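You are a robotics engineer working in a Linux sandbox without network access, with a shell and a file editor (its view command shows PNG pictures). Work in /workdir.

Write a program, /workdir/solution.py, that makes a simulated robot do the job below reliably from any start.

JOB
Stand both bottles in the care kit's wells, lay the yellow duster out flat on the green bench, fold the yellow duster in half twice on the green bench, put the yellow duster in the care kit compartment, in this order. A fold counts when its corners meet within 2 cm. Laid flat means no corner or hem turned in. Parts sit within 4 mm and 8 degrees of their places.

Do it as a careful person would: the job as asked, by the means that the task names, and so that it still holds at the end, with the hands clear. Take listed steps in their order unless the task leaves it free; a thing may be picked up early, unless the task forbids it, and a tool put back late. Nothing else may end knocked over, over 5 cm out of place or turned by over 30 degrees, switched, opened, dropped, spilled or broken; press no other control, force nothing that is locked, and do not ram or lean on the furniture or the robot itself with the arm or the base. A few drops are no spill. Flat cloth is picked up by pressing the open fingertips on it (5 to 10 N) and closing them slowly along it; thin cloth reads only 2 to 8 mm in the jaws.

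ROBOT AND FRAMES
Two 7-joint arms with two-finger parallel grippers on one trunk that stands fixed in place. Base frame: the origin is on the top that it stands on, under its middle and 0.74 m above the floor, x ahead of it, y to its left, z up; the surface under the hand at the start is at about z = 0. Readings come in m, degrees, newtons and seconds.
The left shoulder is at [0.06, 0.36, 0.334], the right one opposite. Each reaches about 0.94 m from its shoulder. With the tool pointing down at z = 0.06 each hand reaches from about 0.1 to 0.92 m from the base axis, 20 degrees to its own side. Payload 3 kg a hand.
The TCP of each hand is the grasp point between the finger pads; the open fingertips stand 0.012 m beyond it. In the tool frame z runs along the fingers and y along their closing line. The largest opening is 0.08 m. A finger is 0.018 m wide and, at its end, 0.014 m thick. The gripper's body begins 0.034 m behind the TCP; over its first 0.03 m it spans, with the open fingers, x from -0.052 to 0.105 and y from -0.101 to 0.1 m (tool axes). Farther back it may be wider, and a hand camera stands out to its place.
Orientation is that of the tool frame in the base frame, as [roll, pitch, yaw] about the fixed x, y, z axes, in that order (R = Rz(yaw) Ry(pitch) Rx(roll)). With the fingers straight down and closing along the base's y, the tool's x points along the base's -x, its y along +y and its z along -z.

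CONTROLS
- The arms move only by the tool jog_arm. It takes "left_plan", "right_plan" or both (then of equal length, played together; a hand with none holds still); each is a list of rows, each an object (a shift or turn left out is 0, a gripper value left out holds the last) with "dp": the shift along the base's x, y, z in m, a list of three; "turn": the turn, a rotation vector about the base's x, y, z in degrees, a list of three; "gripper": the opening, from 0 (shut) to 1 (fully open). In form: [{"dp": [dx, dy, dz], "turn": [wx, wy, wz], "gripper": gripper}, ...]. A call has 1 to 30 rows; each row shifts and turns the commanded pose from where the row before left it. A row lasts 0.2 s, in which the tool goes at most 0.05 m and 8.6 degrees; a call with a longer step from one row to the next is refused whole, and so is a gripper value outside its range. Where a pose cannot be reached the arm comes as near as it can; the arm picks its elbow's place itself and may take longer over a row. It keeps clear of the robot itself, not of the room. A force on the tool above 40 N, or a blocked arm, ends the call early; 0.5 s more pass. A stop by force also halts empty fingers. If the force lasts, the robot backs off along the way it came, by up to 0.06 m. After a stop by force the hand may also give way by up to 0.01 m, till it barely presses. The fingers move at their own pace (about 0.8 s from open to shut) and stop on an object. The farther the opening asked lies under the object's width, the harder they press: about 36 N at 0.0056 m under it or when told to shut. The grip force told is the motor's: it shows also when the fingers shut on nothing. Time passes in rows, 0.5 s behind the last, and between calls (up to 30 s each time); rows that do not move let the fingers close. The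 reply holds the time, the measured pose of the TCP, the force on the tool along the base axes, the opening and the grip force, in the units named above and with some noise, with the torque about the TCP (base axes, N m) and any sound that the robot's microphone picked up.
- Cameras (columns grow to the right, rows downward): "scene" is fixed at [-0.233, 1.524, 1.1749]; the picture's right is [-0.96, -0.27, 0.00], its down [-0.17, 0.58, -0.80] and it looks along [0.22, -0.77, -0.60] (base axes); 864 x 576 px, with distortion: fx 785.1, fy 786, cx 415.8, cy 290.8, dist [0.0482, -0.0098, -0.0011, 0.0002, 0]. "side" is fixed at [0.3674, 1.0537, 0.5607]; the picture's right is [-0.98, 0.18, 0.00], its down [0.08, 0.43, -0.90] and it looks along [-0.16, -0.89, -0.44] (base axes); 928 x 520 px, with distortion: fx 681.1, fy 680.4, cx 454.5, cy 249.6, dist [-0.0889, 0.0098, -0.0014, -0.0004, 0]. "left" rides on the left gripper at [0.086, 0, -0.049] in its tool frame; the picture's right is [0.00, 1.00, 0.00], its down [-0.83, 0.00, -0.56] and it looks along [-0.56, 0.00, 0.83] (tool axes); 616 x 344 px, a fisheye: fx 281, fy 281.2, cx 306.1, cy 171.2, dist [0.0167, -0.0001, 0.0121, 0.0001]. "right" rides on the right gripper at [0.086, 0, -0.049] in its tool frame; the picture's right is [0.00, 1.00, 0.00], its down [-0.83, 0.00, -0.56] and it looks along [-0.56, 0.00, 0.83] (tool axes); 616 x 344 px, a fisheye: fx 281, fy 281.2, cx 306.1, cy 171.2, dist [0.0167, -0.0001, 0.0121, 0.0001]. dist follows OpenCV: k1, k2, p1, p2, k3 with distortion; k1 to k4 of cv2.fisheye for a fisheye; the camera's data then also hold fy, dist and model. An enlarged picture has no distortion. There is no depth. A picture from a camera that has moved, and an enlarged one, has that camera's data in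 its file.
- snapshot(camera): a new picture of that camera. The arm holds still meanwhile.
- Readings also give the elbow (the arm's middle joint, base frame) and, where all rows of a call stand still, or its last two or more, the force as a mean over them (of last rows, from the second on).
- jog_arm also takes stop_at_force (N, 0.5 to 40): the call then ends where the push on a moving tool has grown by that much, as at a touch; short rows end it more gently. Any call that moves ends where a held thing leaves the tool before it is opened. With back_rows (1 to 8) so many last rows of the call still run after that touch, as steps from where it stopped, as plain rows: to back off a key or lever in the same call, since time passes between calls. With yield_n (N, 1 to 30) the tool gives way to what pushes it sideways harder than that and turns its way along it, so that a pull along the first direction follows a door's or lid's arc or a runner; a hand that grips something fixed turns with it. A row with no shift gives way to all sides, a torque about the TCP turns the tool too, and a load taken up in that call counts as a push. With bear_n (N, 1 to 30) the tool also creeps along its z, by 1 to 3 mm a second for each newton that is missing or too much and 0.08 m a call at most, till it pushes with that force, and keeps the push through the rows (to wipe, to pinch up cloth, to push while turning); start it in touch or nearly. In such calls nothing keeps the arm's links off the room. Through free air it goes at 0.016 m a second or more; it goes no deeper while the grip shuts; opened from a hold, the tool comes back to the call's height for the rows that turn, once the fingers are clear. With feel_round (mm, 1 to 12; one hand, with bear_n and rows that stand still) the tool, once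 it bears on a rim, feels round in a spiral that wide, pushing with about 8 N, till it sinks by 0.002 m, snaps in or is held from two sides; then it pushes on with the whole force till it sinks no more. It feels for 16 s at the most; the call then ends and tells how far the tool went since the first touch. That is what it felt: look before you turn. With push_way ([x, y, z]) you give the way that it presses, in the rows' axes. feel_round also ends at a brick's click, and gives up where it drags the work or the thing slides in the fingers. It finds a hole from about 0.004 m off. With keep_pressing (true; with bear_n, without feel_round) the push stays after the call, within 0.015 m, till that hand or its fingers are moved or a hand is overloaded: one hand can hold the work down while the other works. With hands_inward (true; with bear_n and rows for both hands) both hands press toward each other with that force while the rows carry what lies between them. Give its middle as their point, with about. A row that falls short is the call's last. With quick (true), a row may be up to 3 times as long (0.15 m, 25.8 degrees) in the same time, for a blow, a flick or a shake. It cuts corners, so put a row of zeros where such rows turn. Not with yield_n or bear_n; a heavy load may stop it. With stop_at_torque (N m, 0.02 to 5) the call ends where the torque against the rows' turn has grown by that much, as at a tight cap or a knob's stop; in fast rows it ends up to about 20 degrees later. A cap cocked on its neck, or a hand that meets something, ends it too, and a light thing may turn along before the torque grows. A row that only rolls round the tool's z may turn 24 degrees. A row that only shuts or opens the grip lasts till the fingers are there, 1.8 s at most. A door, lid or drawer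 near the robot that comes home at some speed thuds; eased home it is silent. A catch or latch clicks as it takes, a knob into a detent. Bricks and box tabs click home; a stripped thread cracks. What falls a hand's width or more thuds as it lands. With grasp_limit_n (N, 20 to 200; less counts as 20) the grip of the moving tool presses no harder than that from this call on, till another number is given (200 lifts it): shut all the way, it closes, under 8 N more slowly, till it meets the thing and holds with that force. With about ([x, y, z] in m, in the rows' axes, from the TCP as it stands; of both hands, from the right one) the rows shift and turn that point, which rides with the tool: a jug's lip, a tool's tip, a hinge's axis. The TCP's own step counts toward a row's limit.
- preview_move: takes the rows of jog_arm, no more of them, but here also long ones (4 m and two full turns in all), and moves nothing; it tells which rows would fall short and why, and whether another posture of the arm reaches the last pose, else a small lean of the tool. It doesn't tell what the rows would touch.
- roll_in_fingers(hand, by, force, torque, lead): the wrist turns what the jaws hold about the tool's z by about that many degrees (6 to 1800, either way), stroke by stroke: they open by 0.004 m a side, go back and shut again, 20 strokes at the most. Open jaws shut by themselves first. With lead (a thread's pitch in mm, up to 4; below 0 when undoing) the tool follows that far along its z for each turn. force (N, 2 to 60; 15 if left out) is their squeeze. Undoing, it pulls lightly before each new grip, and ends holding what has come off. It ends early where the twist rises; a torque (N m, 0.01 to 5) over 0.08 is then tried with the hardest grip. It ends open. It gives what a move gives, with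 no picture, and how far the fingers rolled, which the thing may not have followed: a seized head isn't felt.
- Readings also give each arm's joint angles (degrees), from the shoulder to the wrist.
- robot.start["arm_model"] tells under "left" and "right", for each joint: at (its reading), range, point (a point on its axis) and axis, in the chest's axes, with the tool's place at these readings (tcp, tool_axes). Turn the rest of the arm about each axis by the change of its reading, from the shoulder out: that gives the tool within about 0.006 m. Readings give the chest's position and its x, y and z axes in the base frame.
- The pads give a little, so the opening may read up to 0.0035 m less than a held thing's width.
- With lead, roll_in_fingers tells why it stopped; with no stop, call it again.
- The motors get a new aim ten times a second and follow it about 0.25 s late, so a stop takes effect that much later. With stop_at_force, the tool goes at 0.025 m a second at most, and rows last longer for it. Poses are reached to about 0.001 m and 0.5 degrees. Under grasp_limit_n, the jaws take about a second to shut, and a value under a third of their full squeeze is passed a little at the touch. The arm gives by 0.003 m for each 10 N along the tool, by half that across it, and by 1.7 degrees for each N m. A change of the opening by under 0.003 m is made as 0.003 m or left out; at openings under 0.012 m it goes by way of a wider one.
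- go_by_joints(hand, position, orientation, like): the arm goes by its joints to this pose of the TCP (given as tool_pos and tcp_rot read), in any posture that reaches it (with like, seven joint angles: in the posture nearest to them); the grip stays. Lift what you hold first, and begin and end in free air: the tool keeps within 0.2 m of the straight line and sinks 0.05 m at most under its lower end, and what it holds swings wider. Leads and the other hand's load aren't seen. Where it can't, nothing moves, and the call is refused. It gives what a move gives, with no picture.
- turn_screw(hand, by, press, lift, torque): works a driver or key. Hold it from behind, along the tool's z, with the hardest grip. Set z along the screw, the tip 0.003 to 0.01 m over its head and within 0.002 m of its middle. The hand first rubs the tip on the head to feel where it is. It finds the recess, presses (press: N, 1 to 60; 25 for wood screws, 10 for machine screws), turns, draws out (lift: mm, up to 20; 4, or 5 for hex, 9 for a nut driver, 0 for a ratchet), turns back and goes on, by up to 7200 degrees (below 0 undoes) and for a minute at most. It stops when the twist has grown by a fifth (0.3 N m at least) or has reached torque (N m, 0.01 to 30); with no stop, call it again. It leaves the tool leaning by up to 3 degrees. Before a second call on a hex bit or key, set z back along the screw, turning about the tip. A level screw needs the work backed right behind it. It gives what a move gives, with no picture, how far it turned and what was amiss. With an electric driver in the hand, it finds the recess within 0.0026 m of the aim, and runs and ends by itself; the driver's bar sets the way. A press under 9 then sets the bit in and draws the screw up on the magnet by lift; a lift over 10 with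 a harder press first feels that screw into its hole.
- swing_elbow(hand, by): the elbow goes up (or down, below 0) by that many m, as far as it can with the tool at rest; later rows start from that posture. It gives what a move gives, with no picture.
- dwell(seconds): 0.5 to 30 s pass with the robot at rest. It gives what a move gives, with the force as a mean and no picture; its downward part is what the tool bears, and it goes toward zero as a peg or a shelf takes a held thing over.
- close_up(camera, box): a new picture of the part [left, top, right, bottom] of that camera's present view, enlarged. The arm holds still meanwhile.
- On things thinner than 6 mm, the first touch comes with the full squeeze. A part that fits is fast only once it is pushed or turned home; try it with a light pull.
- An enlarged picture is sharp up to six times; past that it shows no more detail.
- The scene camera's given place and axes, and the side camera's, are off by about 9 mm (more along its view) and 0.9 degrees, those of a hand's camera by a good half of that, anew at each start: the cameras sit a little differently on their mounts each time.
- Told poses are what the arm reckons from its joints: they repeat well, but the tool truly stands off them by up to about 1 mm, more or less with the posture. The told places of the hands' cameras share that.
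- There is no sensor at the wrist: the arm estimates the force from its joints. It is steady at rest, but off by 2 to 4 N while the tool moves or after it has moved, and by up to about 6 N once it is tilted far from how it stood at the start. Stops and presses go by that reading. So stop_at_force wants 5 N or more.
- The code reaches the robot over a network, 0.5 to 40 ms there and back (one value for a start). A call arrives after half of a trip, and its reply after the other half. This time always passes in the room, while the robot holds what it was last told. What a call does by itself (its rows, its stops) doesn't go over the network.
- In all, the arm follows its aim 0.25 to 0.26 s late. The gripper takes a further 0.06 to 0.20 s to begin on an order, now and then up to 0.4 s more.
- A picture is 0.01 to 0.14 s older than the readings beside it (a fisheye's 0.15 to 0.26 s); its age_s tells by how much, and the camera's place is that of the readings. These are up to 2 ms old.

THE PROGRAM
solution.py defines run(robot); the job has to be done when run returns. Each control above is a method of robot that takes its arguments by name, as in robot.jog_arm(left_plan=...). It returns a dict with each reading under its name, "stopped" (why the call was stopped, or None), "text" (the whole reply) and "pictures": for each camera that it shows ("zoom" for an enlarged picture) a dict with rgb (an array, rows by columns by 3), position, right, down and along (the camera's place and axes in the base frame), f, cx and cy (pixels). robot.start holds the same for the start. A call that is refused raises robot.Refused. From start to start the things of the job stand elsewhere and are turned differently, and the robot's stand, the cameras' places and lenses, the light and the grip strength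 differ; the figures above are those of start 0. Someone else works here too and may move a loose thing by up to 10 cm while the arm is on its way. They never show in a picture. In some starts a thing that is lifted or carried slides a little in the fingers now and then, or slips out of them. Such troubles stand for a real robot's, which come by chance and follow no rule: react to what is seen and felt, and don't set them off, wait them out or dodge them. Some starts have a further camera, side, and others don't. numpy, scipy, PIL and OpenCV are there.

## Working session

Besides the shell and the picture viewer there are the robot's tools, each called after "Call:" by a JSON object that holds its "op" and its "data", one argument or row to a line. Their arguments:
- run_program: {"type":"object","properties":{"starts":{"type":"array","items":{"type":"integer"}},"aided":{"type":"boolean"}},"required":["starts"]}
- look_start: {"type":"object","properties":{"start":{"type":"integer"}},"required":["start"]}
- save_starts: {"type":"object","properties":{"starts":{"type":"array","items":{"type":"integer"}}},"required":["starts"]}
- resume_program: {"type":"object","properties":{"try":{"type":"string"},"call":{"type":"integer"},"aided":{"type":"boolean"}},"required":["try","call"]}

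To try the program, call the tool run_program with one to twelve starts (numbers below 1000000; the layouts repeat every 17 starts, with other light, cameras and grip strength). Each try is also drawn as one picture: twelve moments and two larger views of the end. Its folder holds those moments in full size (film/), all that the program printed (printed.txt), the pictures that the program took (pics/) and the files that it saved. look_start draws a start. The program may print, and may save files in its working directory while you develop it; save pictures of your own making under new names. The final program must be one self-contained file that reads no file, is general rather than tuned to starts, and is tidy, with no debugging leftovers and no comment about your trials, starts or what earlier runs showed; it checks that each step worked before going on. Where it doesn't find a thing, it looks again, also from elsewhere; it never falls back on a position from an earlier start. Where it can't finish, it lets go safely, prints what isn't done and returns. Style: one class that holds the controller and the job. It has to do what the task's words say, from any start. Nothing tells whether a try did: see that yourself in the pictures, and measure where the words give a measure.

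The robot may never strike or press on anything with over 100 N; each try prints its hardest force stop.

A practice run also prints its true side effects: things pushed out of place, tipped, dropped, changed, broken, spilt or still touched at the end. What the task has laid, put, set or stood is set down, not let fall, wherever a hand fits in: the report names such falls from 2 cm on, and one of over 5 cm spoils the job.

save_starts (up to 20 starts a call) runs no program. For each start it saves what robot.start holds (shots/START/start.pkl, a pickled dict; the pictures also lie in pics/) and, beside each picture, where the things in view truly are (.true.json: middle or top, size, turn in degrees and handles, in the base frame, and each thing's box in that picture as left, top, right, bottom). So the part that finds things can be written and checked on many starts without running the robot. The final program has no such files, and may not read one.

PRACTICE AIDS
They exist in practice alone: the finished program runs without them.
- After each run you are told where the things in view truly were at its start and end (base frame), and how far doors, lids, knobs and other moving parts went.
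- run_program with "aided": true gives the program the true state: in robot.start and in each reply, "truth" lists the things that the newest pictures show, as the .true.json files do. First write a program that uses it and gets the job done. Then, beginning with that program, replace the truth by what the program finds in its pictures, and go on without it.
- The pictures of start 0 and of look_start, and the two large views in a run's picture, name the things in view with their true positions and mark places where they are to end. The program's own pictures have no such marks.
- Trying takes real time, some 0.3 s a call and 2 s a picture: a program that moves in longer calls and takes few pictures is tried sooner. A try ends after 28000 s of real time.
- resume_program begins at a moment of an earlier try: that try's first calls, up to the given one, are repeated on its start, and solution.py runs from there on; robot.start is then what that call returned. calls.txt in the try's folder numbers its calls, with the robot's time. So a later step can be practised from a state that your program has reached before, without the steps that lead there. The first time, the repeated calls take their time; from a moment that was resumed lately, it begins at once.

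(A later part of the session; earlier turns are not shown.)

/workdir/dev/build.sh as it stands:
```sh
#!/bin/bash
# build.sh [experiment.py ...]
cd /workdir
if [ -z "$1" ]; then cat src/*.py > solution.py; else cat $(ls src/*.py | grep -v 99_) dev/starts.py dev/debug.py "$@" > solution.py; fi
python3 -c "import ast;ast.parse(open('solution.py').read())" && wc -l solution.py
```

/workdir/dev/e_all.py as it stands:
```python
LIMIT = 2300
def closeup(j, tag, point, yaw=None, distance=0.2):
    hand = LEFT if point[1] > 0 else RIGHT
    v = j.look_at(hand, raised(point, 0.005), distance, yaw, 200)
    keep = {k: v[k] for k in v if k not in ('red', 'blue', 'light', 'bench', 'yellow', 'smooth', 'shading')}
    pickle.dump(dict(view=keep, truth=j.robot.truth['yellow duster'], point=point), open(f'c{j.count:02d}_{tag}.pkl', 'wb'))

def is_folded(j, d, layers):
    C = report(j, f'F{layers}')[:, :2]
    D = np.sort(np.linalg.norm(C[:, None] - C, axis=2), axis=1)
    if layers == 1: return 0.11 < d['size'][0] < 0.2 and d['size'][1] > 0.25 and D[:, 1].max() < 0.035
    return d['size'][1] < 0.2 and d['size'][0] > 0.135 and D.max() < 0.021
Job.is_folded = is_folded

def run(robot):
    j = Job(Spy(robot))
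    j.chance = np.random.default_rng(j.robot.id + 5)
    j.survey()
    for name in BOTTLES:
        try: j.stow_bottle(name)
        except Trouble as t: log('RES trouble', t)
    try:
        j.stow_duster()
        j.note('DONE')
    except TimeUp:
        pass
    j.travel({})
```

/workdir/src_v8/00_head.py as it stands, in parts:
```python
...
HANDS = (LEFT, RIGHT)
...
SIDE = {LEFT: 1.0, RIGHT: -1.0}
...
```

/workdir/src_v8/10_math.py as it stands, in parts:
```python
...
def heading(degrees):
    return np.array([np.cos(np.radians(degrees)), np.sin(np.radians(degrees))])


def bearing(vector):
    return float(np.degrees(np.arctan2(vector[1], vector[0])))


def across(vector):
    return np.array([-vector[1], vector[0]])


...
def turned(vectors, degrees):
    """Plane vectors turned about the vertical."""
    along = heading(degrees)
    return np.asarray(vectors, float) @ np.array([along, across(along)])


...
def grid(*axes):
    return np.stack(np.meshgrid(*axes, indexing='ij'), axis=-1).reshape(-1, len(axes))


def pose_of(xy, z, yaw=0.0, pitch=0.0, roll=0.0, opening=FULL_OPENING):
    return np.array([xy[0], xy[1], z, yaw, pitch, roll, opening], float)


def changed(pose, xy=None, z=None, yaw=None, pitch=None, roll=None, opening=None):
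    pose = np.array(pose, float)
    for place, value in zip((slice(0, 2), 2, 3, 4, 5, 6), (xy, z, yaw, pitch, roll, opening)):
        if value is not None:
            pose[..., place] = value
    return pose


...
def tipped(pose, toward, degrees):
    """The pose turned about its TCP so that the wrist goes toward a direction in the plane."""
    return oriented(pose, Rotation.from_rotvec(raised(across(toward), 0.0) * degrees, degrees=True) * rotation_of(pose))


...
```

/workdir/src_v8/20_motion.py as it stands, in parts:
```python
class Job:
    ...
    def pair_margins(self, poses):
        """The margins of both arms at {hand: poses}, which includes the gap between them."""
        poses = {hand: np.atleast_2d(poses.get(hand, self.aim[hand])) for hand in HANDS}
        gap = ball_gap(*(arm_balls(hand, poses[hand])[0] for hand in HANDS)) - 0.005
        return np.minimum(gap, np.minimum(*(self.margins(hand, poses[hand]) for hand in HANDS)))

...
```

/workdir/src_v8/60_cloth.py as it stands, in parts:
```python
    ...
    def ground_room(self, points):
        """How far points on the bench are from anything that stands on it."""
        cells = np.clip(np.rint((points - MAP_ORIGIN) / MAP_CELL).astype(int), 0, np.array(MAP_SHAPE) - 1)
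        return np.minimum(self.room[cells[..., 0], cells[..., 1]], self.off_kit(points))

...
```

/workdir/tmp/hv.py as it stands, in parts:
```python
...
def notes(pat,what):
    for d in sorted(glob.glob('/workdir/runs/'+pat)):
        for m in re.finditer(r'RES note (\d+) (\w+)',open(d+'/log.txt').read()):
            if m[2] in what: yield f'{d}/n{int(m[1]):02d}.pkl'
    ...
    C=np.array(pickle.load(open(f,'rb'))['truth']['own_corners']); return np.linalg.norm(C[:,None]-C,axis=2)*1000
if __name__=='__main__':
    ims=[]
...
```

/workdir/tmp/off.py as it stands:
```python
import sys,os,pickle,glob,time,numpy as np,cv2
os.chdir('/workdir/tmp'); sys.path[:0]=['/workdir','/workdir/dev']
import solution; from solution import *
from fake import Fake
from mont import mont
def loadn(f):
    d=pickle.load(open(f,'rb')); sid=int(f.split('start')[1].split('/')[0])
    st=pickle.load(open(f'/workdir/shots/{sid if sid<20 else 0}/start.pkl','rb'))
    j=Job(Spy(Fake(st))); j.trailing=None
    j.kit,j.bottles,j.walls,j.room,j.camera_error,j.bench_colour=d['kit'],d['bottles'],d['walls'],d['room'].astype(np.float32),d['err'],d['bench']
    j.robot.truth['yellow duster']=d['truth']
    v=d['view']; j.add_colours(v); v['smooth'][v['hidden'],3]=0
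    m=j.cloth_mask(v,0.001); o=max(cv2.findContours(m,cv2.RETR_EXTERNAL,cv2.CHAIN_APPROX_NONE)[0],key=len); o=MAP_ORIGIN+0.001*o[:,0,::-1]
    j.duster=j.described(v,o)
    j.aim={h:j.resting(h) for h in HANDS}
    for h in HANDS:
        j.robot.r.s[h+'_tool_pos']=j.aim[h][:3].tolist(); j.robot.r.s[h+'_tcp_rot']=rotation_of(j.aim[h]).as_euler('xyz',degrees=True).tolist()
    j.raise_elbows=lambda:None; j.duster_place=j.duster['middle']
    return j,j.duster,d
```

```bash
cd /workdir && dev/build.sh dev/e_all.py && cd tmp && cat > m3.py <<'EOF'
from hv import *
L=0.121; travel=1.25*L+0.05
stops=[(travel,L+0.035,0),(travel,L+0.016,0),(travel-0.07,L-0.02,0.4),(travel-0.125,L-0.065,0.8),(travel-0.155,0.028,1),(0,0.008,1),(-0.048,0.01,1)]
def course(j,phi,sign,ends,tip=12,top_tip=0):
    f=heading(phi)*sign; M=[]
    for short,h,share in stops:
        P={}
        for hand in HANDS:
            p=tipped(pose_of(SIDE[hand]*0.062*across(heading(phi))-f*short,0.02+h,phi-90*SIDE[hand],-18,opening=0.01),f,top_tip+(tip-top_tip)*share)
            P[hand]=changed(np.tile(p,(len(ends),1)),ends+p[:2])
        M.append(j.pair_margins(P))
    return np.array(M)
if __name__=='__main__':
  for pat in ('073_start100','073_start103'):
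    f=list(notes(pat,['hang']))[0]; j,D,d=loadn(f); print(pat,j.kit,j.walls)
    ends=grid(np.arange(0.2,0.56,0.02),np.arange(-0.2,0.3,0.03))
    for sign in (1,-1):
      for phi in range(-90,91,22):
        f=heading(phi)*sign
        best=[]
        for tt in (0,12):
            M=course(j,phi,sign,ends,12,tt); m=M.min(axis=0)
            patch=turned(grid(np.linspace(-travel-0.02,0.05,6),np.linspace(-0.08,0.08,5)),bearing(f))
            g=j.ground_room(ends[:,None]+patch).min(axis=1)
            m=np.minimum(m,g-0.01); k=np.argmax(m)
            best.append(f"tt{tt} best {m[k]*1000:.0f} at {ends[k]} n>3mm {(m>0.003).sum()} {np.round(M[:,k]*1000)}")
        print(sign,phi,'course',round(bearing(f)),*best)
EOF
python3 m3.py
```

```text
1919 solution.py
073_start100 [  0.439  -0.183 -95.3  ] (np.float64(0.734), np.float64(-0.5800000000000001))
1 -90 course -90 tt0 best -12 at [ 0.46 -0.02] n>3mm 0 [-12.  -8.  11. -12.  -4.  -6.  -4.] tt12 best -7 at [0.36 0.13] n>3mm 0 [-7.  2. 11.  0. -5. -5. -4.]
1 -68 course -68 tt0 best -10 at [0.36 0.04] n>3mm 0 [ 18.  23.  -1. -10.   5.  16.  -5.] tt12 best -14 at [0.36 0.1 ] n>3mm 0 [  0.   4. -12. -14.  -6.   5.  12.]
1 -46 course -46 tt0 best -4 at [0.48 0.28] n>3mm 0 [ 6.  9. 23.  5. -2. -4. -3.] tt12 best -4 at [0.48 0.28] n>3mm 0 [22. 26. 14.  3. -2. -4. -3.]
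1 -24 course -24 tt0 best -1 at [0.5  0.28] n>3mm 0 [ 9.  5. 14. 16. 19. 12. -1.] tt12 best 12 at [0.5  0.22] n>3mm 9 [18. 14. 14. 13. 13. 16. 12.]
1 -2 course -2 tt0 best -10 at [0.48 0.01] n>3mm 0 [-10.  -9.  10.  21.   9. -10.  -8.] tt12 best -6 at [0.48 0.04] n>3mm 0 [ 6.  6. 28. 27. 22.  2. -2.]
1 20 course 20 tt0 best -16 at [0.46 0.04] n>3mm 0 [-11. -16.  -8.   4.  11.   2.  -7.] tt12 best -10 at [0.42 0.01] n>3mm 0 [ 1. -2.  2.  5.  7. -7.  4.]
1 42 course 42 tt0 best -14 at [0.38 0.07] n>3mm 0 [ -4. -10. -14.  -3.  -2.   2.   4.] tt12 best -12 at [0.46 0.1 ] n>3mm 0 [-10. -12.  -8.  -2.   1.   4.  -9.]
1 64 course 64 tt0 best -10 at [ 0.34 -0.05] n>3mm 0 [-5. -9. -3. -9.  6.  2. -9.] tt12 best -11 at [ 0.46 -0.02] n>3mm 0 [ -6. -11. -10. -11.  -2.  -6. -10.]
1 86 course 86 tt0 best -10 at [ 0.4  -0.05] n>3mm 0 [-7. -1. 18. -9. -7. -4.  2.] tt12 best -10 at [ 0.34 -0.14] n>3mm 0 [-5. -6.  3. -1. -6. -6. -3.]
-1 -90 course 90 tt0 best 5 at [0.44 0.22] n>3mm 2 [17. 19.  8.  5.  8.  9.  5.] tt12 best 3 at [0.42 0.22] n>3mm 1 [ 7.  7.  3.  6. 10.  9.  4.]
-1 -68 course 112 tt0 best 8 at [0.44 0.28] n>3mm 5 [13.  8. 22. 15. 15. 18. 12.] tt12 best 19 at [0.44 0.22] n>3mm 15 [30. 26. 23. 19. 19. 20. 19.]
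-1 -46 course 134 tt0 best 5 at [0.4  0.28] n>3mm 2 [10.  6.  5. 12. 18. 22. 14.] tt12 best 14 at [0.42 0.28] n>3mm 16 [14. 14. 17. 17. 18. 22. 18.]
-1 -24 course 156 tt0 best -5 at [0.38 0.28] n>3mm 0 [12. 12.  4. -5. -5. -3.  1.] tt12 best -4 at [0.4  0.28] n>3mm 0 [ 5.  5.  4. -2. -4. -3.  1.]
-1 -2 course 178 tt0 best -12 at [0.4  0.04] n>3mm 0 [ -1.  -1.   9. -12.  -3.  -2.  -7.] tt12 best -10 at [0.42 0.01] n>3mm 0 [ -6.  -6.  -8. -10.  -4.  -7.  -4.]
-1 20 course -160 tt0 best -10 at [ 0.4  -0.02] n>3mm 0 [-10. -10. -10.  -9.  -1.   0.  -0.] tt12 best -17 at [0.38 0.01] n>3mm 0 [ -9. -14. -17.  -2.  -3. -10. -10.]
-1 42 course -138 tt0 best -14 at [0.32 0.01] n>3mm 0 [ -3. -10. -14.  -3.  -2. -10.   2.] tt12 best -11 at [ 0.36 -0.11] n>3mm 0 [ -7. -11.  -9.  -5.  -3.  -2.  -5.]
-1 64 course -116 tt0 best -13 at [ 0.3  -0.14] n>3mm 0 [ -5. -11.   1.  13.  19.  -7. -13.] tt12 best -10 at [ 0.28 -0.11] n>3mm 0 [ 7. 10. 17. 17.  9. -6. -8.]
-1 86 course -94 tt0 best -10 at [ 0.36 -0.11] n>3mm 0 [ 0.  2. 17. 18. 14.  2. -4.] tt12 best -4 at [0.46 0.04] n>3mm 0 [-4. -3. 12.  0.  0.  3. -2.]
073_start103 [ 0.461 -0.474  2.68 ] (np.float64(0.684), np.float64(-0.628))
1 -90 course -90 tt0 best -16 at [0.42 0.04] n>3mm 0 [-16. -10.  14.  -7.  -7.  -4.  -4.] tt12 best -7 at [0.36 0.13] n>3mm 0 [-7.  2. 11.  0. -5. -5. -4.]
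1 -68 course -68 tt0 best -8 at [0.4  0.01] n>3mm 0 [28. 24. -7. -8.  7. 14. -3.] tt12 best -14 at [0.36 0.1 ] n>3mm 0 [  0.   4. -12. -14.  -6.   5.  12.]
1 -46 course -46 tt0 best -13 at [ 0.38 -0.08] n>3mm 0 [ -1.  -7. -13.  -2.  -3.   1.   3.] tt12 best -14 at [0.44 0.25] n>3mm 0 [  0.   5.   3.  -8. -13. -14. -12.]
1 -24 course -24 tt0 best -22 at [0.48 0.07] n>3mm 0 [-19. -21. -11.  -0.   6.  -1. -22.] tt12 best -7 at [0.46 0.1 ] n>3mm 0 [-3. -7.  1.  3.  4.  7.  2.]
1 -2 course -2 tt0 best -28 at [0.46 0.01] n>3mm 0 [-25. -23.   7.  19.  25.  20. -28.] tt12 best -8 at [0.44 0.01] n>3mm 0 [-5. -4. 23. 22. 22. 25. -8.]
1 20 course 20 tt0 best -26 at [0.44 0.04] n>3mm 0 [-21. -15. -10.   3.   9.  11. -26.] tt12 best -11 at [0.42 0.04] n>3mm 0 [-11.  -8.   3.   6.   8.  11.  -6.]
1 42 course 42 tt0 best -14 at [0.38 0.07] n>3mm 0 [ -4. -10. -14.  -3.  -2.   2.   4.] tt12 best -13 at [0.42 0.1 ] n>3mm 0 [-13. -13.  -8.  -3.   1.   4.  -8.]
1 64 course 64 tt0 best -9 at [ 0.38 -0.02] n>3mm 0 [26. 22. -9. -7.  9.  8. -5.] tt12 best -15 at [ 0.32 -0.08] n>3mm 0 [ -8.  -8. -15.  -9.   1.  12.  22.]
1 86 course 86 tt0 best -9 at [ 0.4  -0.05] n>3mm 0 [-7. -1. 18. -9. -7.  0.  2.] tt12 best -6 at [ 0.34 -0.14] n>3mm 0 [-5. -6. 14. -1. -6. -6. -3.]
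-1 -90 course 90 tt0 best 9 at [0.4  0.13] n>3mm 13 [15.  9. 22. 14. 13. 10.  9.] tt12 best 10 at [0.4  0.07] n>3mm 20 [26. 26. 16. 16. 15. 12. 10.]
-1 -68 course 112 tt0 best 3 at [0.4  0.28] n>3mm 1 [ 3.  3. 21. 18. 19. 13.  6.] tt12 best 19 at [0.38 0.16] n>3mm 32 [23. 19. 20. 22. 23. 27. 19.]
-1 -46 course 134 tt0 best 1 at [0.36 0.28] n>3mm 0 [ 6.  1.  4. 12. 18. 16.  5.] tt12 best 8 at [0.36 0.25] n>3mm 10 [15. 11. 12. 13. 13. 17.  8.]
-1 -24 course 156 tt0 best -6 at [0.34 0.28] n>3mm 0 [ 2.  2. -0. -6. -4. -2. -2.] tt12 best -4 at [0.34 0.28] n>3mm 0 [10.  6.  1. -3. -4. -2. -2.]
-1 -2 course 178 tt0 best -20 at [0.34 0.28] n>3mm 0 [  9.   9.  17.  -9. -20. -20. -17.] tt12 best -20 at [0.34 0.28] n>3mm 0 [ 22.  19.   2. -13. -20. -20. -17.]
-1 20 course -160 tt0 best -15 at [ 0.34 -0.02] n>3mm 0 [ -0.  -0. -15.  -1.  -2.  -7.  -5.] tt12 best -14 at [ 0.34 -0.2 ] n>3mm 0 [ -1.  -5. -14. -14. -11.  -8.  -7.]
-1 42 course -138 tt0 best -11 at [ 0.36 -0.2 ] n>3mm 0 [ -1.  -5. -11.  -4.   3.   6.   8.] tt12 best 1 at [ 0.32 -0.2 ] n>3mm 0 [5. 1. 2. 3. 4. 8. 8.]
-1 64 course -116 tt0 best -5 at [ 0.3 -0.2] n>3mm 0 [ 0. -5.  8. 20. 24. 10. -1.] tt12 best 15 at [ 0.36 -0.17] n>3mm 21 [21. 17. 19. 20. 21. 25. 15.]
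-1 86 course -94 tt0 best 10 at [ 0.34 -0.14] n>3mm 12 [15. 10. 22. 16. 15. 12. 10.] tt12 best 15 at [ 0.38 -0.08] n>3mm 22 [22. 23. 26. 21. 16. 16. 15.]
```

```bash
cd /workdir/tmp && cat > m3.py <<'EOF'
from hv import *
L=0.121; travel=1.25*L+0.05
stops=[(travel,L+0.035,0),(travel,L+0.016,0),(travel-0.07,L-0.02,0.4),(travel-0.125,L-0.065,0.8),(travel-0.155,0.028,1),(0,0.008,1),(-0.048,0.01,1)]
def course(j,phi,sign,ends,tip=12,top_tip=0,pitch=-18):
    f=heading(phi)*sign; M=[]
    for short,h,share in stops:
        P={}
        for hand in HANDS:
            p=tipped(pose_of(SIDE[hand]*0.062*across(heading(phi))-f*short,0.02+h,phi-90*SIDE[hand],pitch,opening=0.01),f,top_tip+(tip-top_tip)*share)
            P[hand]=changed(np.tile(p,(len(ends),1)),ends+p[:2])
        M.append(j.pair_margins(P))
    return np.array(M)
if __name__=='__main__':
  for pat in ('073_start100','073_start103'):
    f=list(notes(pat,['hang']))[0]; j,D,d=loadn(f); print(pat,j.kit,j.walls)
    ends=grid(np.arange(0.2,0.56,0.02),np.arange(-0.2,0.3,0.03))
    for sign in (1,-1):
      for phi in range(-90,91,30):
        f=heading(phi)*sign
        best=[]
        for pitch in (-10,-5):
            M=course(j,phi,sign,ends,12,12,pitch); m=M.min(axis=0)
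            patch=turned(grid(np.linspace(-travel-0.02,0.05,6),np.linspace(-0.08,0.08,5)),bearing(f))
            g=j.ground_room(ends[:,None]+patch).min(axis=1)
            m=np.minimum(m,g-0.01); k=np.argmax(m)
            best.append(f"p{pitch} best {m[k]*1000:.0f} at {ends[k]} n>3mm {(m>0.003).sum()} {np.round(M[:,k]*1000)}")
        print(sign,phi,'course',round(bearing(f)),*best)
    for pitch in (-18,-10,-5):
        print('pinch',pitch)
        for y in (-0.05,0.0,0.05,0.1,0.15,0.2):
            xs=np.arange(0.32,0.5,0.02)
            print(y,np.round(1000*j.pair_margins({h:[pose_of((x,y+0.062*SIDE[h]),0.014,-90*SIDE[h],pitch,opening=0.074) for x in xs] for h in HANDS})))
EOF
python3 m3.py; cd ..; grep -h "!!" runs/074*/log.txt | cut -c1-250 | tail; grep -h "RES" runs/074*/log.txt | cut -c1-260 | tail -12
```

```text
073_start100 [  0.439  -0.183 -95.3  ] (np.float64(0.734), np.float64(-0.5800000000000001))
1 -90 course -90 p-10 best -15 at [ 0.34 -0.05] n>3mm 0 [-10.  -9. -14. -15.  -2.  -4.   6.] p-5 best -20 at [ 0.36 -0.17] n>3mm 0 [-20. -19. -17. -11.  -7.  -5. -18.]
1 -60 course -60 p-10 best -9 at [0.48 0.13] n>3mm 0 [-5. -3.  7.  0. -6. -9. -8.] p-5 best -10 at [ 0.4  -0.08] n>3mm 0 [ 5.  5. -2. -9. -9. -6. -6.]
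1 -30 course -30 p-10 best 18 at [0.5  0.19] n>3mm 8 [18. 18. 18. 18. 18. 18. 18.] p-5 best 4 at [0.5  0.19] n>3mm 3 [4. 4. 5. 5. 5. 5. 5.]
1 0 course 0 p-10 best -7 at [0.54 0.25] n>3mm 0 [ 1. -3. 18. 18. 18. 15. -7.] p-5 best -6 at [0.46 0.07] n>3mm 0 [-3. -6.  5.  5.  5.  5.  5.]
1 30 course 30 p-10 best -4 at [0.44 0.1 ] n>3mm 0 [-4. -4.  9.  5.  4.  6. 11.] p-5 best 1 at [0.46 0.13] n>3mm 0 [3. 1. 5. 5. 5. 5. 5.]
1 60 course 60 p-10 best -10 at [0.46 0.13] n>3mm 0 [ 3. -3. -9. -9. -6. -4. -3.] p-5 best -9 at [0.44 0.19] n>3mm 0 [ 5.  5.  3. -4. -5. -3. -9.]
1 90 course 90 p-10 best -16 at [0.34 0.04] n>3mm 0 [-13. -11. -13. -16.  -4.  10.   5.] p-5 best -20 at [0.38 0.19] n>3mm 0 [-20. -20. -16. -11.  -8.  -6. -14.]
-1 -90 course 90 p-10 best -34 at [0.28 0.07] n>3mm 0 [-24. -27. -16. -29. -32. -33. -34.] p-5 best -54 at [ 0.42 -0.17] n>3mm 0 [-50. -50. -26. -31. -36. -44. -54.]
-1 -60 course 120 p-10 best -10 at [ 0.36 -0.05] n>3mm 0 [-5. -5. -1. -3. -2. -5. -9.] p-5 best -12 at [ 0.38 -0.14] n>3mm 0 [  5.   5.  -9.  -6. -12.  -5. -10.]
-1 -30 course 150 p-10 best -10 at [0.4 0.1] n>3mm 0 [14. 10.  1. -6. -8. -7. -6.] p-5 best -16 at [0.42 0.13] n>3mm 0 [ -3.  -3.   5. -10. -16.  -9. -16.]
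-1 0 course -180 p-10 best -18 at [0.32 0.01] n>3mm 0 [  6.   1. -18. -18.  -5.   6.   2.] p-5 best -16 at [ 0.28 -0.05] n>3mm 0 [  5.   2. -15. -16. -14.  -8.  -7.]
-1 30 course -150 p-10 best -10 at [ 0.38 -0.08] n>3mm 0 [ 11.   6.  -3.  -9. -10.  -8.  -5.] p-5 best -16 at [0.42 0.19] n>3mm 0 [-10.  -9. -13. -16.  -6.  -5. -14.]
-1 60 course -120 p-10 best -7 at [0.42 0.1 ] n>3mm 0 [ 4. -3. -7. -7. -5. -3. -5.] p-5 best -11 at [0.38 0.13] n>3mm 0 [  5.   5.  -6.  -5.  -5.  -7. -11.]
-1 90 course -90 p-10 best -35 at [ 0.28 -0.08] n>3mm 0 [-15. -18. -18. -30. -33. -33. -35.] p-5 best -56 at [0.42 0.16] n>3mm 0 [-42. -43. -24. -32. -38. -45. -56.]
pinch -18
-0.05 [ -6. -12. -12. -12. -12. -12. -12. -12. -12.]
0.0 [ -2. -12. -12. -12. -12. -12. -12. -12. -12.]
0.05 [ -2. -12. -12. -12. -12. -12. -12. -12. -12.]
0.1 [ -4. -10. -12. -12. -12. -12. -12. -12. -12.]
0.15 [-8. -8. -8. -8. -7. -5. -2.  1.  4.]
0.2 [-11. -11. -10.  -8.  -5.  -2.   1.   4.   7.]
pinch -10
-0.05 [-14. -15. -15. -14. -12. -12. -10.  -7.  -4.]
0.0 [-10. -12. -13. -14. -13. -11.  -9.  -6.  -8.]
0.05 [-14. -15. -15. -14. -12. -12. -10.  -7.  -4.]
0.1 [-17. -16. -14. -11. -11. -11. -10.  -8.  -5.]
0.15 [-14. -11.  -9.  -8. -10. -10.  -9.  -7.  -5.]
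0.2 [-7. -5. -6. -8. -9. -9. -8. -6. -4.]
pinch -5
-0.05 [-20. -19. -20. -20. -17. -14. -11.  -7.  -4.]
0.0 [-21. -21. -19. -16. -13. -10.  -7.  -6.  -8.]
0.05 [-20. -19. -20. -20. -17. -14. -11.  -7.  -4.]
0.1 [-13. -15. -17. -19. -19. -17. -14. -10.  -7.]
0.15 [ -9. -11. -15. -17. -19. -18. -16. -12.  -9.]
0.2 [-23.  -9. -13. -16. -18. -18. -16. -13.  -9.]
073_start103 [ 0.461 -0.474  2.68 ] (np.float64(0.684), np.float64(-0.628))
1 -90 course -90 p-10 best -15 at [ 0.34 -0.05] n>3mm 0 [-10.  -9. -14. -15.  -2.  12.   6.] p-5 best -19 at [ 0.38 -0.2 ] n>3mm 0 [-19. -19. -16. -11.  -7.  -5. -18.]
1 -60 course -60 p-10 best -12 at [ 0.42 -0.17] n>3mm 0 [  0.  -7. -12.  -8.  -4.  -2.  -8.] p-5 best -6 at [ 0.42 -0.17] n>3mm 0 [ 5.  5.  0. -6. -6. -4. -6.]
1 -30 course -30 p-10 best -0 at [ 0.4  -0.05] n>3mm 0 [13.  6.  2. -0. -0.  2.  6.] p-5 best 4 at [ 0.4  -0.02] n>3mm 3 [5. 5. 5. 5. 4. 5. 5.]
1 0 course 0 p-10 best -2 at [0.42 0.01] n>3mm 0 [-0. -2. 18. 18. 18. 18.  6.] p-5 best 5 at [0.42 0.01] n>3mm 1 [5. 5. 5. 5. 5. 5. 5.]
1 30 course 30 p-10 best -1 at [0.4  0.04] n>3mm 0 [12.  5.  2. -0. -1.  2.  6.] p-5 best 4 at [0.4  0.04] n>3mm 2 [5. 5. 5. 5. 4. 5. 5.]
1 60 course 60 p-10 best -11 at [0.44 0.16] n>3mm 0 [  2.  -5. -11.  -8.  -5.  -2.  -2.] p-5 best -6 at [0.42 0.19] n>3mm 0 [ 5.  5. -0. -6. -5. -4. -2.]
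1 90 course 90 p-10 best -16 at [0.34 0.04] n>3mm 0 [-13. -11. -13. -16.  -4.  10.   5.] p-5 best -20 at [0.38 0.19] n>3mm 0 [-20. -20. -16. -11.  -8.  -6. -14.]
-1 -90 course 90 p-10 best -34 at [0.28 0.07] n>3mm 0 [-24. -27. -16. -29. -32. -33. -34.] p-5 best -54 at [ 0.42 -0.17] n>3mm 0 [-50. -50. -26. -31. -36. -44. -54.]
-1 -60 course 120 p-10 best -6 at [ 0.38 -0.08] n>3mm 0 [ 3. -1. -5. -5. -3. -1. -6.] p-5 best -10 at [ 0.38 -0.14] n>3mm 0 [  5.   5.  -9.  -6.  -5.  -5. -10.]
-1 -30 course 150 p-10 best -10 at [0.36 0.07] n>3mm 0 [  4.   3.  -5. -10. -10.  -7.  -7.] p-5 best -16 at [0.38 0.1 ] n>3mm 0 [-13. -13.   3. -16. -16.  -5. -11.]
-1 0 course -180 p-10 best -18 at [0.32 0.01] n>3mm 0 [  6.   1. -18. -18.  -5.   6.   2.] p-5 best -16 at [ 0.28 -0.05] n>3mm 0 [  5.   2. -15. -16. -14.  -8.  -7.]
-1 30 course -150 p-10 best -11 at [ 0.34 -0.05] n>3mm 0 [  6.   0.  -8. -11. -10.  -6.  -5.] p-5 best -17 at [ 0.38 -0.08] n>3mm 0 [-13. -13.   4. -16. -17.  -6.   1.]
-1 60 course -120 p-10 best -8 at [0.4 0.1] n>3mm 0 [ 4. -3. -8. -7. -4. -2. -4.] p-5 best -11 at [0.38 0.13] n>3mm 0 [  5.   5.  -6.  -5.  -5.  -7. -11.]
-1 90 course -90 p-10 best -35 at [ 0.28 -0.08] n>3mm 0 [-15. -18. -18. -30. -33. -33. -35.] p-5 best -56 at [0.42 0.16] n>3mm 0 [-42. -43. -24. -32. -38. -45. -56.]
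pinch -18
-0.05 [-2. -3. -3. -4. -4. -3. -2. -1.  2.]
0.0 [-1. -1. -1. -1. -2. -1. -1.  1.  2.]
0.05 [-2. -3. -3. -4. -4. -3. -2. -1.  2.]
0.1 [-4. -5. -6. -6. -6. -5. -3. -1.  2.]
0.15 [-8. -8. -8. -8. -7. -5. -2.  1.  4.]
0.2 [-11. -11. -10.  -8.  -5.  -2.   1.   4.   7.]
pinch -10
-0.05 [-14. -15. -15. -14. -12. -12. -10.  -7.  -4.]
0.0 [-10. -12. -13. -14. -13. -11.  -9.  -6.  -2.]
0.05 [-14. -15. -15. -14. -12. -12. -10.  -7.  -4.]
0.1 [-17. -16. -14. -11. -11. -11. -10.  -8.  -5.]
0.15 [-14. -11.  -9.  -8. -10. -10.  -9.  -7.  -5.]
0.2 [-7. -5. -6. -8. -9. -9. -8. -6. -4.]
pinch -5
-0.05 [-20. -19. -20. -20. -17. -14. -11.  -7.  -4.]
0.0 [-21. -21. -19. -16. -13. -10.  -7.  -3.   0.]
0.05 [-20. -19. -20. -20. -17. -14. -11.  -7.  -4.]
0.1 [-13. -15. -17. -19. -19. -17. -14. -10.  -7.]
0.15 [ -9. -11. -15. -17. -19. -18. -16. -12.  -9.]
0.2 [-23.  -9. -13. -16. -18. -18. -16. -13.  -9.]
  !! stopped in row 1 (left hand): the arm was blocked (arm near the other arm); the commanded pose is now the measured one [] q=[-9.8, 23.7, 42.9, 154.4, 16.0, -1.4, -76.3] [41.1, 22.0, 8.2, 140.4, 63.9, 9.7, -104.4]
  !! stopped in row 12 (left hand): the force on the tool changed by as much as was asked; the commanded pose now lies on the row's line, as far along as the tool got [] q=[-3.5, 31.0, 35.8, 152.0, 14.5, -6.7, -77.3] [41.1, 21.9, 8.2, 140.4, 63.8, 9.
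  !! stopped in row 12 (right hand): the force on the tool changed by as much as was asked; the commanded pose now lies on the row's line, as far along as the tool got [] q=[-3.6, 31.0, 35.9, 152.1, 14.5, -6.7, -77.3] [18.6, 31.4, 28.6, 140.7, 46.5, 
  !! None ['left hand out of reach, approached as far as the arm can: row 4 (row 4: joint 6 at its end (1 is at the shoulder); short by 0.009 m and 0.0 degrees)'] q=[26.6, 26.4, 15.8, 166.7, 1.4, -32.5, -53.3] [16.5, 36.2, 43.1, 155.1, 40.1, -33.0, -
RES RESULT before  d01 d23 d12 d30 d02 d13 [318. 315.   5.   6. 319. 314.] [0.162 0.324] 0.97
RES note 1 before 0 0.568 0.52 call 3 rt 6
RES margins [-0.003 -0.003  0.003  0.032  0.035  0.032  0.001 -0.009 -0.003 -0.015 -0.06 ]
RES note 2 fold2 0 0.568 0.52 call 3 rt 6
RES reachable True
RES pinch 0 {'left': (0.0053, 8.2, array([  0.399,   0.098, -89.717, -18.   ,   0.074])), 'right': (0.0051, 7.5, array([  0.4  ,  -0.021,  90.283, -18.   ,   0.074]))}
RES side pinched [[133, -20, 1], [-124, -14, 1], [-125, -16, 5], [125, -24, 1]] 258 [ 0.396 -0.021  0.02 ] [0.0053, 0.0051] [array([36., 14., -6.]), array([30., 47., -2.])] 109
RES side hang [[13, -26, 39], [-9, -18, 37], [-15, -20, 40], [23, -24, 49]] 39 [ 0.526 -0.021  0.179] [0.0053, 0.0048] [array([56.,  8., 28.]), array([14., 24., 30.])] 132
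RES side laid [[134, -21, 2], [123, -18, 1], [116, -23, 1], [130, -19, 4]] 18 [ 0.32  -0.021  0.028] [0.0053, 0.0051] [array([ 23.,   7., -33.]), array([ 42.,  40., -31.])] 152
RES side opened [[149, -20, 2], [138, -16, 1], [130, -22, 1], [145, -17, 4]] 18 [ 0.305 -0.022  0.028] [0.0244, 0.0242] [array([ 16.,   1., -32.]), array([ 43.,  40., -33.])] 161
RES RESULT F2  d01 d23 d12 d30 d02 d13 [12. 15.  9.  5. 18.  8.] [0.162 0.163] 0.97
RES note 3 F2 0 0.284 0.27 call 34 rt 176
```

```bash
cd /workdir && grep -h "RES preview" -A3 runs/0[5-7]*/log.txt | cut -c1-700 | head -20; echo; grep -h "!!" runs/073*/log.txt | grep -v "changed by as much" | sed 's/q=.*//' | sed 's/[0-9.]\+/N/g' | cut -c1-230 | sort | uniq -c | sort -rn | head -30
```

```text
     32   !! None ['left hand out of reach, approached as far as the arm can: row N (row N: the arm would meet the other arm; short by N m and N degrees)'] 
     16   !! None ["right hand out of reach, approached as far as the arm can: row N (row N: the arm would meet the robot's body; short by N m and N degrees)"] 
     14   !! stopped in row N (left hand): the force on the tool passed its limit at N N (the readings are from after the stop); the commanded pose is now the measured one [] 
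      5   !! stopped in row N (right hand): the force on the tool passed its limit at N N (the readings are from after the stop); the commanded pose is now the measured one [] 
      4   !! stopped in row N (right hand): the held thing left the tool; the commanded pose is now the measured one [] 
      3   !! stopped in row N (left hand): the held thing left the tool; the commanded pose is now the measured one [] 
      1   !! stopped in row N (right hand): it sank and bears again, or is held from two sides; the commanded pose is now the measured one ['the right tool went since the first touch: [N, N, -N]'] 
      1   !! stopped in row N (right hand): it sank and bears again, or is held from two sides; the commanded pose is now the measured one ['the right tool went since the first touch: [N, -N, -N]'] 
      1   !! stopped in row N (left hand): the arm was blocked (arm near the other arm); the commanded pose is now the measured one [] 
      1   !! None ['the right tool went since the first touch: [N, -N, -N]'] 
      1   !! None ['the right tool went since the first touch: [-N, -N, N]'] 
      1   !! None ['the right tool went since the first touch: [-N, -N, -N]'] 
      1   !! None ["left hand out of reach, approached as far as the arm can: row N (row N: the arm would meet the robot's body; short by N m and N degrees)"] 
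```

```bash
cd /workdir && grep -n "RES note\|RES fold1\|!!" runs/073_start100/log.txt | grep -v "changed by as much" | sed -n 9,24p | cut -c1-420; grep -h "RES travel failed\|RES refused" runs/073*/log.txt | cut -c1-200 | head
```

```text
339:RES note 8 corners 8.2 0.726 0.67 call 189 rt 1127
373:RES note 9 fold1 10.8 1.084 1.0 call 210 rt 1234
374:RES fold1 [0.39 0.14] [0. 1.] curling [[0.169 0.134]
384:  !! None ["right hand out of reach, approached as far as the arm can: row 1 (row 1: the arm would meet the robot's body; short by 0.021 m and 0.0 degrees)"] q=[25.8, 24.0, -0.2, 128.2, 0.4, 43.0, -0.3] [53.2, 40.0, 21.8, 102.1, -21.2, 42.0, 111.8]
387:  !! None ["right hand out of reach, approached as far as the arm can: row 1 (row 1: the arm would meet the robot's body; short by 0.004 m and 0.0 degrees)"] q=[25.9, 29.7, -0.1, 130.4, 0.1, 29.8, 0.3] [53.3, 40.1, 21.7, 102.1, -21.2, 41.9, 111.8]
394:  !! None ["right hand out of reach, approached as far as the arm can: row 1 (row 1: the arm would meet the robot's body; short by 0.027 m and 0.0 degrees)"] q=[25.9, 29.7, -0.2, 130.6, 0.0, 29.1, 0.5] [53.4, 40.2, 21.6, 102.1, -21.2, 41.8, 111.9]
396:  !! None ["right hand out of reach, approached as far as the arm can: row 1 (row 1: the arm would meet the robot's body; short by 0.028 m and 0.0 degrees)"] q=[25.9, 29.7, -0.2, 130.6, 0.0, 29.1, 0.5] [53.4, 40.2, 21.6, 102.1, -21.2, 41.8, 111.9]
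398:  !! None ["right hand out of reach, approached as far as the arm can: row 1 (row 1: the arm would meet the robot's body; short by 0.005 m and 0.0 degrees)"] q=[25.9, 29.7, -0.2, 130.6, 0.0, 29.1, 0.5] [53.4, 40.2, 21.6, 102.1, -21.2, 41.8, 111.9]
405:  !! None ["right hand out of reach, approached as far as the arm can: row 1 (row 1: the arm would meet the robot's body; short by 0.026 m and 0.0 degrees)"] q=[25.9, 29.7, -0.2, 130.6, 0.0, 29.1, 0.5] [53.1, 40.4, 21.8, 101.8, -20.8, 42.0, 111.3]
407:  !! None ["right hand out of reach, approached as far as the arm can: row 1 (row 1: the arm would meet the robot's body; short by 0.028 m and 0.0 degrees)"] q=[25.9, 29.7, -0.2, 130.6, 0.0, 29.1, 0.5] [53.1, 40.3, 21.8, 102.0, -20.8, 41.9, 111.3]
409:  !! None ["right hand out of reach, approached as far as the arm can: row 1 (row 1: the arm would meet the robot's body; short by 0.005 m and 0.0 degrees)"] q=[25.9, 29.7, -0.2, 130.6, 0.0, 29.1, 0.5] [53.1, 40.3, 21.8, 102.0, -20.8, 41.9, 111.3]
425:RES note 10 F1 0 1.088 1.0 call 237 rt 1335
438:RES note 11 fold1 10.7 1.085 1.0 call 243 rt 1346
439:RES fold1 [0.39 0.14] [0. 1.] curling [[0.166 0.132]
449:  !! None ["right hand out of reach, approached as far as the arm can: row 1 (row 1: the arm would meet the robot's body; short by 0.018 m and 0.0 degrees)"] q=[26.0, 24.1, 0.4, 128.1, 0.0, 42.9, 0.4] [53.1, 39.8, 21.7, 102.9, -21.1, 41.3, 112.1]
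452:  !! None ["right hand out of reach, approached as far as the arm can: row 1 (row 1: the arm would meet the robot's body; short by 0.005 m and 0.0 degrees)"] q=[25.9, 29.8, 0.4, 130.3, -0.2, 29.8, 0.6] [53.1, 39.8, 21.7, 102.9, -21.1, 41.3, 112.1]
RES refused it found no way there; nothing moved right [  0.25    0.267   0.1   -25.418   0.      0.      0.044] [ 73.173  35.86    0.001 102.993   0.003  41.141  98.586] [0.0, -10.7, -1.1, 133.9, -0.
RES refused it found no way there; nothing moved left [ 0.5   0.37  0.3   0.   10.    0.    0.08] [ -1.234 -10.639  -0.    133.769  -0.24   66.862  -1.12 ] [25.2, 18.5, -3.6, 131.1, 26.6, 44.8, -24.8]
RES refused it found no way there; nothing moved right [  0.249   0.263   0.1   -25.915   0.      0.      0.044] [ 73.164  35.388   0.    103.842   0.003  40.764  99.074] [0.3, -10.5, -1.5, 133.6, -0.
RES refused it found no way there; nothing moved left [ 0.5   0.37  0.3   0.   10.    0.    0.08] [ -1.234 -10.639  -0.    133.769  -0.24   66.862  -1.12 ] [23.7, 18.7, -1.6, 130.8, 25.1, 44.9, -23.9]
RES refused it found no way there; nothing moved right [  0.515   0.167   0.1    67.689 -10.      0.      0.05 ] [ 48.909  39.045   0.    100.297   6.167  31.337 -23.795] [28.6, -3.0, 1.5, 127.2, 0.1,
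RES refused it found no way there; nothing moved right [  0.482   0.117   0.1   175.494   0.      0.      0.044] [  48.498   33.326    0.     107.524   -0.004   39.158 -126.999] [23.6, -7.8, 4.8, 132.
RES refused it found no way there; nothing moved left [  0.138  -0.097   0.1   -88.769  32.      0.      0.008] [ 81.664  24.727  -0.    119.765  -4.077  67.366  -4.458] [64.3, -20.2, -1.0, 133.1, 23.
RES refused it found no way there; nothing moved left [  0.138  -0.097   0.1   -88.769  32.      0.      0.008] [ 81.664  24.727  -0.    119.765  -4.077  67.366  -4.458] [63.6, -21.5, -0.8, 125.9, 22.
RES refused it found no way there; nothing moved left [  0.138  -0.097   0.1   -88.769  32.      0.      0.008] [ 81.664  24.727  -0.    119.765  -4.077  67.366  -4.458] [60.4, -21.2, 1.2, 116.8, 23.2
RES refused it found no way there; nothing moved left [  0.138  -0.097   0.1   -88.769  32.      0.      0.008] [ 81.664  24.727  -0.    119.765  -4.077  67.366  -4.458] [57.6, -33.3, -1.5, 126.5, 21.
```

```bash
cd /workdir && for f in runs/073_start*/log.txt; do awk -v f=$f '/RES note/{n=$3" "$4} /^  #/{c=$0} /passed its limit/{match($0,/limit at [0-9.]+/); print substr(f,10,8), n, substr($0,RSTART,RLENGTH), substr($0,6,30), substr(c,1,200)}' $f; done; grep -h -i "hardest" runs/073*/*.txt | head -12; ls runs/073_start100 | grep -v "^n"
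```

```text
start100 4 hem limit at 40 stopped in row 2 (left hand):    #112 jog_arm rt=598 t=206.4 | l9 [0.2728, 0.1867, 0.0163] F=[0.3, 1.4, 2.4] o=0.0254 g=0.1 | r9 [0.4554, 0.0236, 0.0124] F=[-0.7, -0.5, -1.4] o=0.0312 g=0.0
start102 7 hem limit at 40 stopped in row 5 (left hand):    #153 jog_arm rt=921 t=323.8 | l9 [0.3331, 0.1843, 0.0154] F=[0.0, -2.6, -0.3] o=0.0 g=0.0 | r9 [0.4214, -0.1072, 0.017] F=[-0.6, 0.3, 3.6] o=0.0042 g=22.2
start103 8 hem limit at 40 stopped in row 2 (left hand):    #266 jog_arm rt=1468 t=517.5 | l9 [0.2251, 0.1383, 0.016] F=[-0.1, -0.8, 4.6] o=0.0281 g=0.1 | r9 [0.2902, -0.1046, 0.0163] F=[-1.5, -2.4, -1.5] o=0.0296 g=0.0
start103 8 hem limit at 40 stopped in row 3 (left hand):    #268 jog_arm rt=1475 t=520.1 | l9 [0.2259, 0.1379, 0.0164] F=[-0.5, -1.0, 0.6] o=0.0289 g=0.0
start103 8 hem limit at 40 stopped in row 2 (left hand):    #273 jog_arm rt=1492 t=526.2 | l9 [0.2249, 0.1381, 0.0173] F=[-0.5, -1.4, 1.6] o=0.0309 g=0.1
start103 16 frame limit at 40 stopped in row 2 (left hand):    #402 jog_arm rt=2195 t=766.3 | l9 [0.2365, 0.1443, 0.017] F=[0.3, -0.3, 1.4] o=0.0276 g=0.0 | r9 [0.4834, 0.116, 0.0159] F=[0.3, 0.4, -0.2] o=0.0281 g=0.1
start103 16 frame limit at 40 stopped in row 1 (left hand):    #403 jog_arm rt=2197 t=766.8 | l4 [0.2362, 0.1443, 0.0162] F=[0.0, -0.3, 1.6] o=0.0073 g=0.3 | r4 [0.4833, 0.1162, 0.016] F=[0.4, 0.8, -0.2] o=0.0133 g=0.1
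start104 3 corners limit at 40 stopped in row 2 (right hand):   #84 jog_arm rt=496 t=169.1 | l7 [0.3403, 0.1766, 0.0194] F=[0.1, -0.4, 3.8] o=0.0305 g=0.1 | r7 [0.3402, -0.1357, 0.0145] F=[0.1, 0.0, 1.0] o=0.031 g=0.8
start104 7 corners limit at 40 stopped in row 3 (left hand):    #157 jog_arm rt=1023 t=333.2 | l9 [0.2016, 0.1018, 0.0173] F=[0.8, 0.3, 4.2] o=0.0187 g=0.2 | r9 [0.4768, 0.1454, 0.0152] F=[0.6, 0.9, -1.0] o=0.0195 g=0.7
start105 1 hang limit at 40 stopped in row 2 (left hand):    #46 jog_arm rt=181 t=69.7 | l9 [0.3291, 0.3327, 0.0177] F=[1.4, 0.8, 1.6] o=0.0302 g=0.2
start108 5 corners limit at 40 stopped in row 5 (left hand):    #114 jog_arm rt=703 t=251.1 | l9 [0.2671, 0.1462, 0.0169] F=[1.6, -0.6, 2.7] o=0.0039 g=0.3 | r9 [0.5361, 0.0637, 0.016] F=[-0.3, 0.3, 2.0] o=0.0027 g=9.0
start108 8 corners limit at 40 stopped in row 2 (right hand):   #170 jog_arm rt=910 t=347.7 | l9 [0.5274, -0.1069, 0.0159] F=[-1.3, 1.0, 0.8] o=0.0261 g=0.1 | r9 [0.2346, -0.103, 0.0167] F=[-0.6, -0.5, 2.5] o=0.0255 g=0.1
start108 8 corners limit at 40 stopped in row 1 (right hand):   #171 jog_arm rt=912 t=348.3 | l4 [0.5274, -0.1069, 0.0159] F=[0.1, 1.7, -0.2] o=0.0192 g=0.5 | r4 [0.2346, -0.1033, 0.0167] F=[-1.0, -0.8, 3.8] o=0.0117 g=0.4
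start109 1 hang limit at 40 stopped in row 5 (left hand):    #46 jog_arm rt=206 t=69.6 | l9 [0.3054, 0.3757, 0.0182] F=[-1.3, 0.2, 3.0] o=0.0024 g=42.1
start109 1 hang limit at 40 stopped in row 1 (left hand):    #47 jog_arm rt=210 t=70.2 | l4 [0.3052, 0.3759, 0.0175] F=[-0.1, 0.4, 1.9] o=0.0024 g=42.4
start109 4 hem limit at 40 stopped in row 2 (left hand):    #122 jog_arm rt=782 t=240.4 | l9 [0.3119, 0.2052, 0.0179] F=[-1.0, 0.0, 2.2] o=0.027 g=0.1 | r9 [0.2894, -0.0671, 0.017] F=[0.0, -2.2, 2.7] o=0.0316 g=0.1
start109 10 hem limit at 40 stopped in row 2 (right hand):   #258 jog_arm rt=1557 t=513.0 | l7 [0.339, 0.1811, 0.0178] F=[-1.3, 1.1, 2.3] o=0.0213 g=0.0 | r7 [0.3382, -0.0794, 0.0141] F=[0.8, -2.9, 1.0] o=0.0348 g=0.2
start110 7 corners limit at 40 stopped in row 3 (right hand):   #140 jog_arm rt=723 t=264.2 | l9 [0.5546, -0.1002, 0.0158] F=[-0.4, -1.0, -2.2] o=0.0182 g=0.0 | r9 [0.2583, -0.1008, 0.0162] F=[-1.3, 1.6, 0.4] o=0.0211 g=0.1
start111 4 hang limit at 40 stopped in row 9 (left hand):    #137 jog_arm rt=826 t=281.3 | l9 [0.3867, 0.2235, 0.0146] F=[-0.2, 0.7, -1.3] o=0.0496 g=0.0
calls.txt
film
film.png
log.txt
pics
printed.txt
solution.py
```

```bash
cd /workdir && grep -rh -i "fall short\|falls short\|would fall" runs/*/printed.txt runs/*/log.txt 2>/dev/null | cut -c1-600 | sort -u | head -8; cat dev/fake.py; grep -n "def resumed" -A14 dev/state_strip.py | cut -c1-200
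```

```text
RES preview 2.6 {'stopped': None, 'text': 'right hand would fall short: row 2, 3 (row 2: the arm would meet the other arm; short by 0.675 m and 0.0 degrees; another posture of the arm reaches the last pose)', 'right hand would fall short': 'row 2, 3 (row 2: the arm would meet the other arm; short by 0.675 m and 0.0 degrees; another posture of the arm reaches the last pose)', 'truth': [{'name': 'wooden care kit', 'centre': [0.304, -0.544, 0.015], 'size': [0.27, 0.21, 0.03], 'yaw': -167.0, 'tilt': 0, 'foot_top_z': [0.0, 0.03]}, {'name': 'white polish bottle', 'centre': [0.217, -0.612, 0.062], 's
RES preview right hand would fall short: row 16, 17, 18, 19, 20, 21, 22, 23, 24, 25, 26, 27, 28, 29 (row 16: the arm would meet the other arm; short by 0.005 m and 0.0 degrees; no clear posture reaches the last pose from here; it does with the tool turned by [-11.0, -11.0, 0.0] degrees about the base axes)
RES preview right hand would fall short: row 27, 28, 29 (row 27: the arm would meet the other arm; short by 0.005 m and 0.0 degrees; no clear posture reaches the last pose from here; it does with the tool turned by [11.0, 11.0, 0.0] degrees about the base axes)
RES preview right hand would fall short: row 29 (row 29: the arm would meet the other arm; short by 0.003 m and 0.0 degrees; no clear posture reaches the last pose from here; it does with the tool turned by [15.0, 0.0, 0.0] degrees about the base axes)
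"""a kinematic stand-in for the robot: replays a picture, to catch slips of the pen offline"""
import sys,os,pickle,numpy as np
from scipy.spatial.transform import Rotation
class Fake:
    Refused=Exception
    def __init__(s,start):
        s.start=start; s.s={k:v for k,v in start.items() if k!='pictures'}; s.rows=0
    def jog_arm(s,**kw):
        st=dict(s.s); st['stopped']=None; st['text']='clock'
        for h in ('left','right'):
            if h+'_plan' in kw:
                assert 1<=len(kw[h+'_plan'])<=30
                p=np.array(st[h+'_tool_pos']); r=Rotation.from_euler('xyz',st[h+'_tcp_rot'],degrees=True)
                for row in kw[h+'_plan']:
                    q=3 if kw.get('quick') else 1
                    assert np.linalg.norm(row['dp'])<=0.05*q and np.linalg.norm(row['turn'])<=8.6*q,row
                    p=p+row['dp']; r=Rotation.from_rotvec(row['turn'],degrees=True)*r
                    st[h+'_opening']=max(row['gripper']*0.08,0.002)
                st[h+'_tool_pos']=p.round(4).tolist(); st[h+'_tcp_rot']=r.as_euler('xyz',degrees=True).tolist(); n=len(kw[h+'_plan'])
        if kw.get('quick'): print('   quick',[(round(np.linalg.norm(r['dp'])*1000),round(np.linalg.norm(r['turn']))) for r in kw['left_plan']])
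        st['clock']+=0.2*n+0.5; s.s=st
        return st
2:def resumed(robot):
3-    import zlib, base64
4-    S = pickle.loads(zlib.decompress(base64.b64decode("eJzt3X9sE9cdAHA752B+NsBYxbqKCxNdo05Q2NYJodKX4mhesZK1rGio7Rry48KZOXbwD6UJ0DMbIWTcxo88VmDThES7LV0VNq1a9wNhq9M2Rjs2oBMgoHVaMQZdV6OxkpYQ73747HN857u
5-    spy = Spy(robot); spy.id = S['id']
6-    spy.start = dict(robot.start, pictures={h: dict(c, rgb=np.zeros(c['rgb'], np.uint8)) for h, c in S['cams'].items()})
7-    spy.start['arm_model'] = {'left': {'at': [21.49, 3.76, 6.22, 120.98, -0.49, 55.3, 28.04], 'range': [[-164.0, 164.0], [-99.0, 99.0], [-164.0, 164.0], [6.0, 174.0], [-164.0, 164.0], [-33.0, 179.0]
8-    j = Job(spy)
9-    j.kit, j.bottles, j.walls, j.camera_error, j.bench_colour, j.aim = S['kit'], S['bottles'], S['walls'], S['err'], S['bench'], S['aim']
10-    j.free = np.unpackbits(S['free'])[:450 * 800].reshape(450, 800)
11-    j.free = cv2.morphologyEx(j.free, cv2.MORPH_CLOSE, disc(14))
12-    j.room = cv2.distanceTransform(j.free.astype(np.uint8), cv2.DIST_L2, 5) * MAP_CELL
13-    j.duster_place = np.mean(S['truth']['own_corners'], axis=0)[:2]
14-    return j
```

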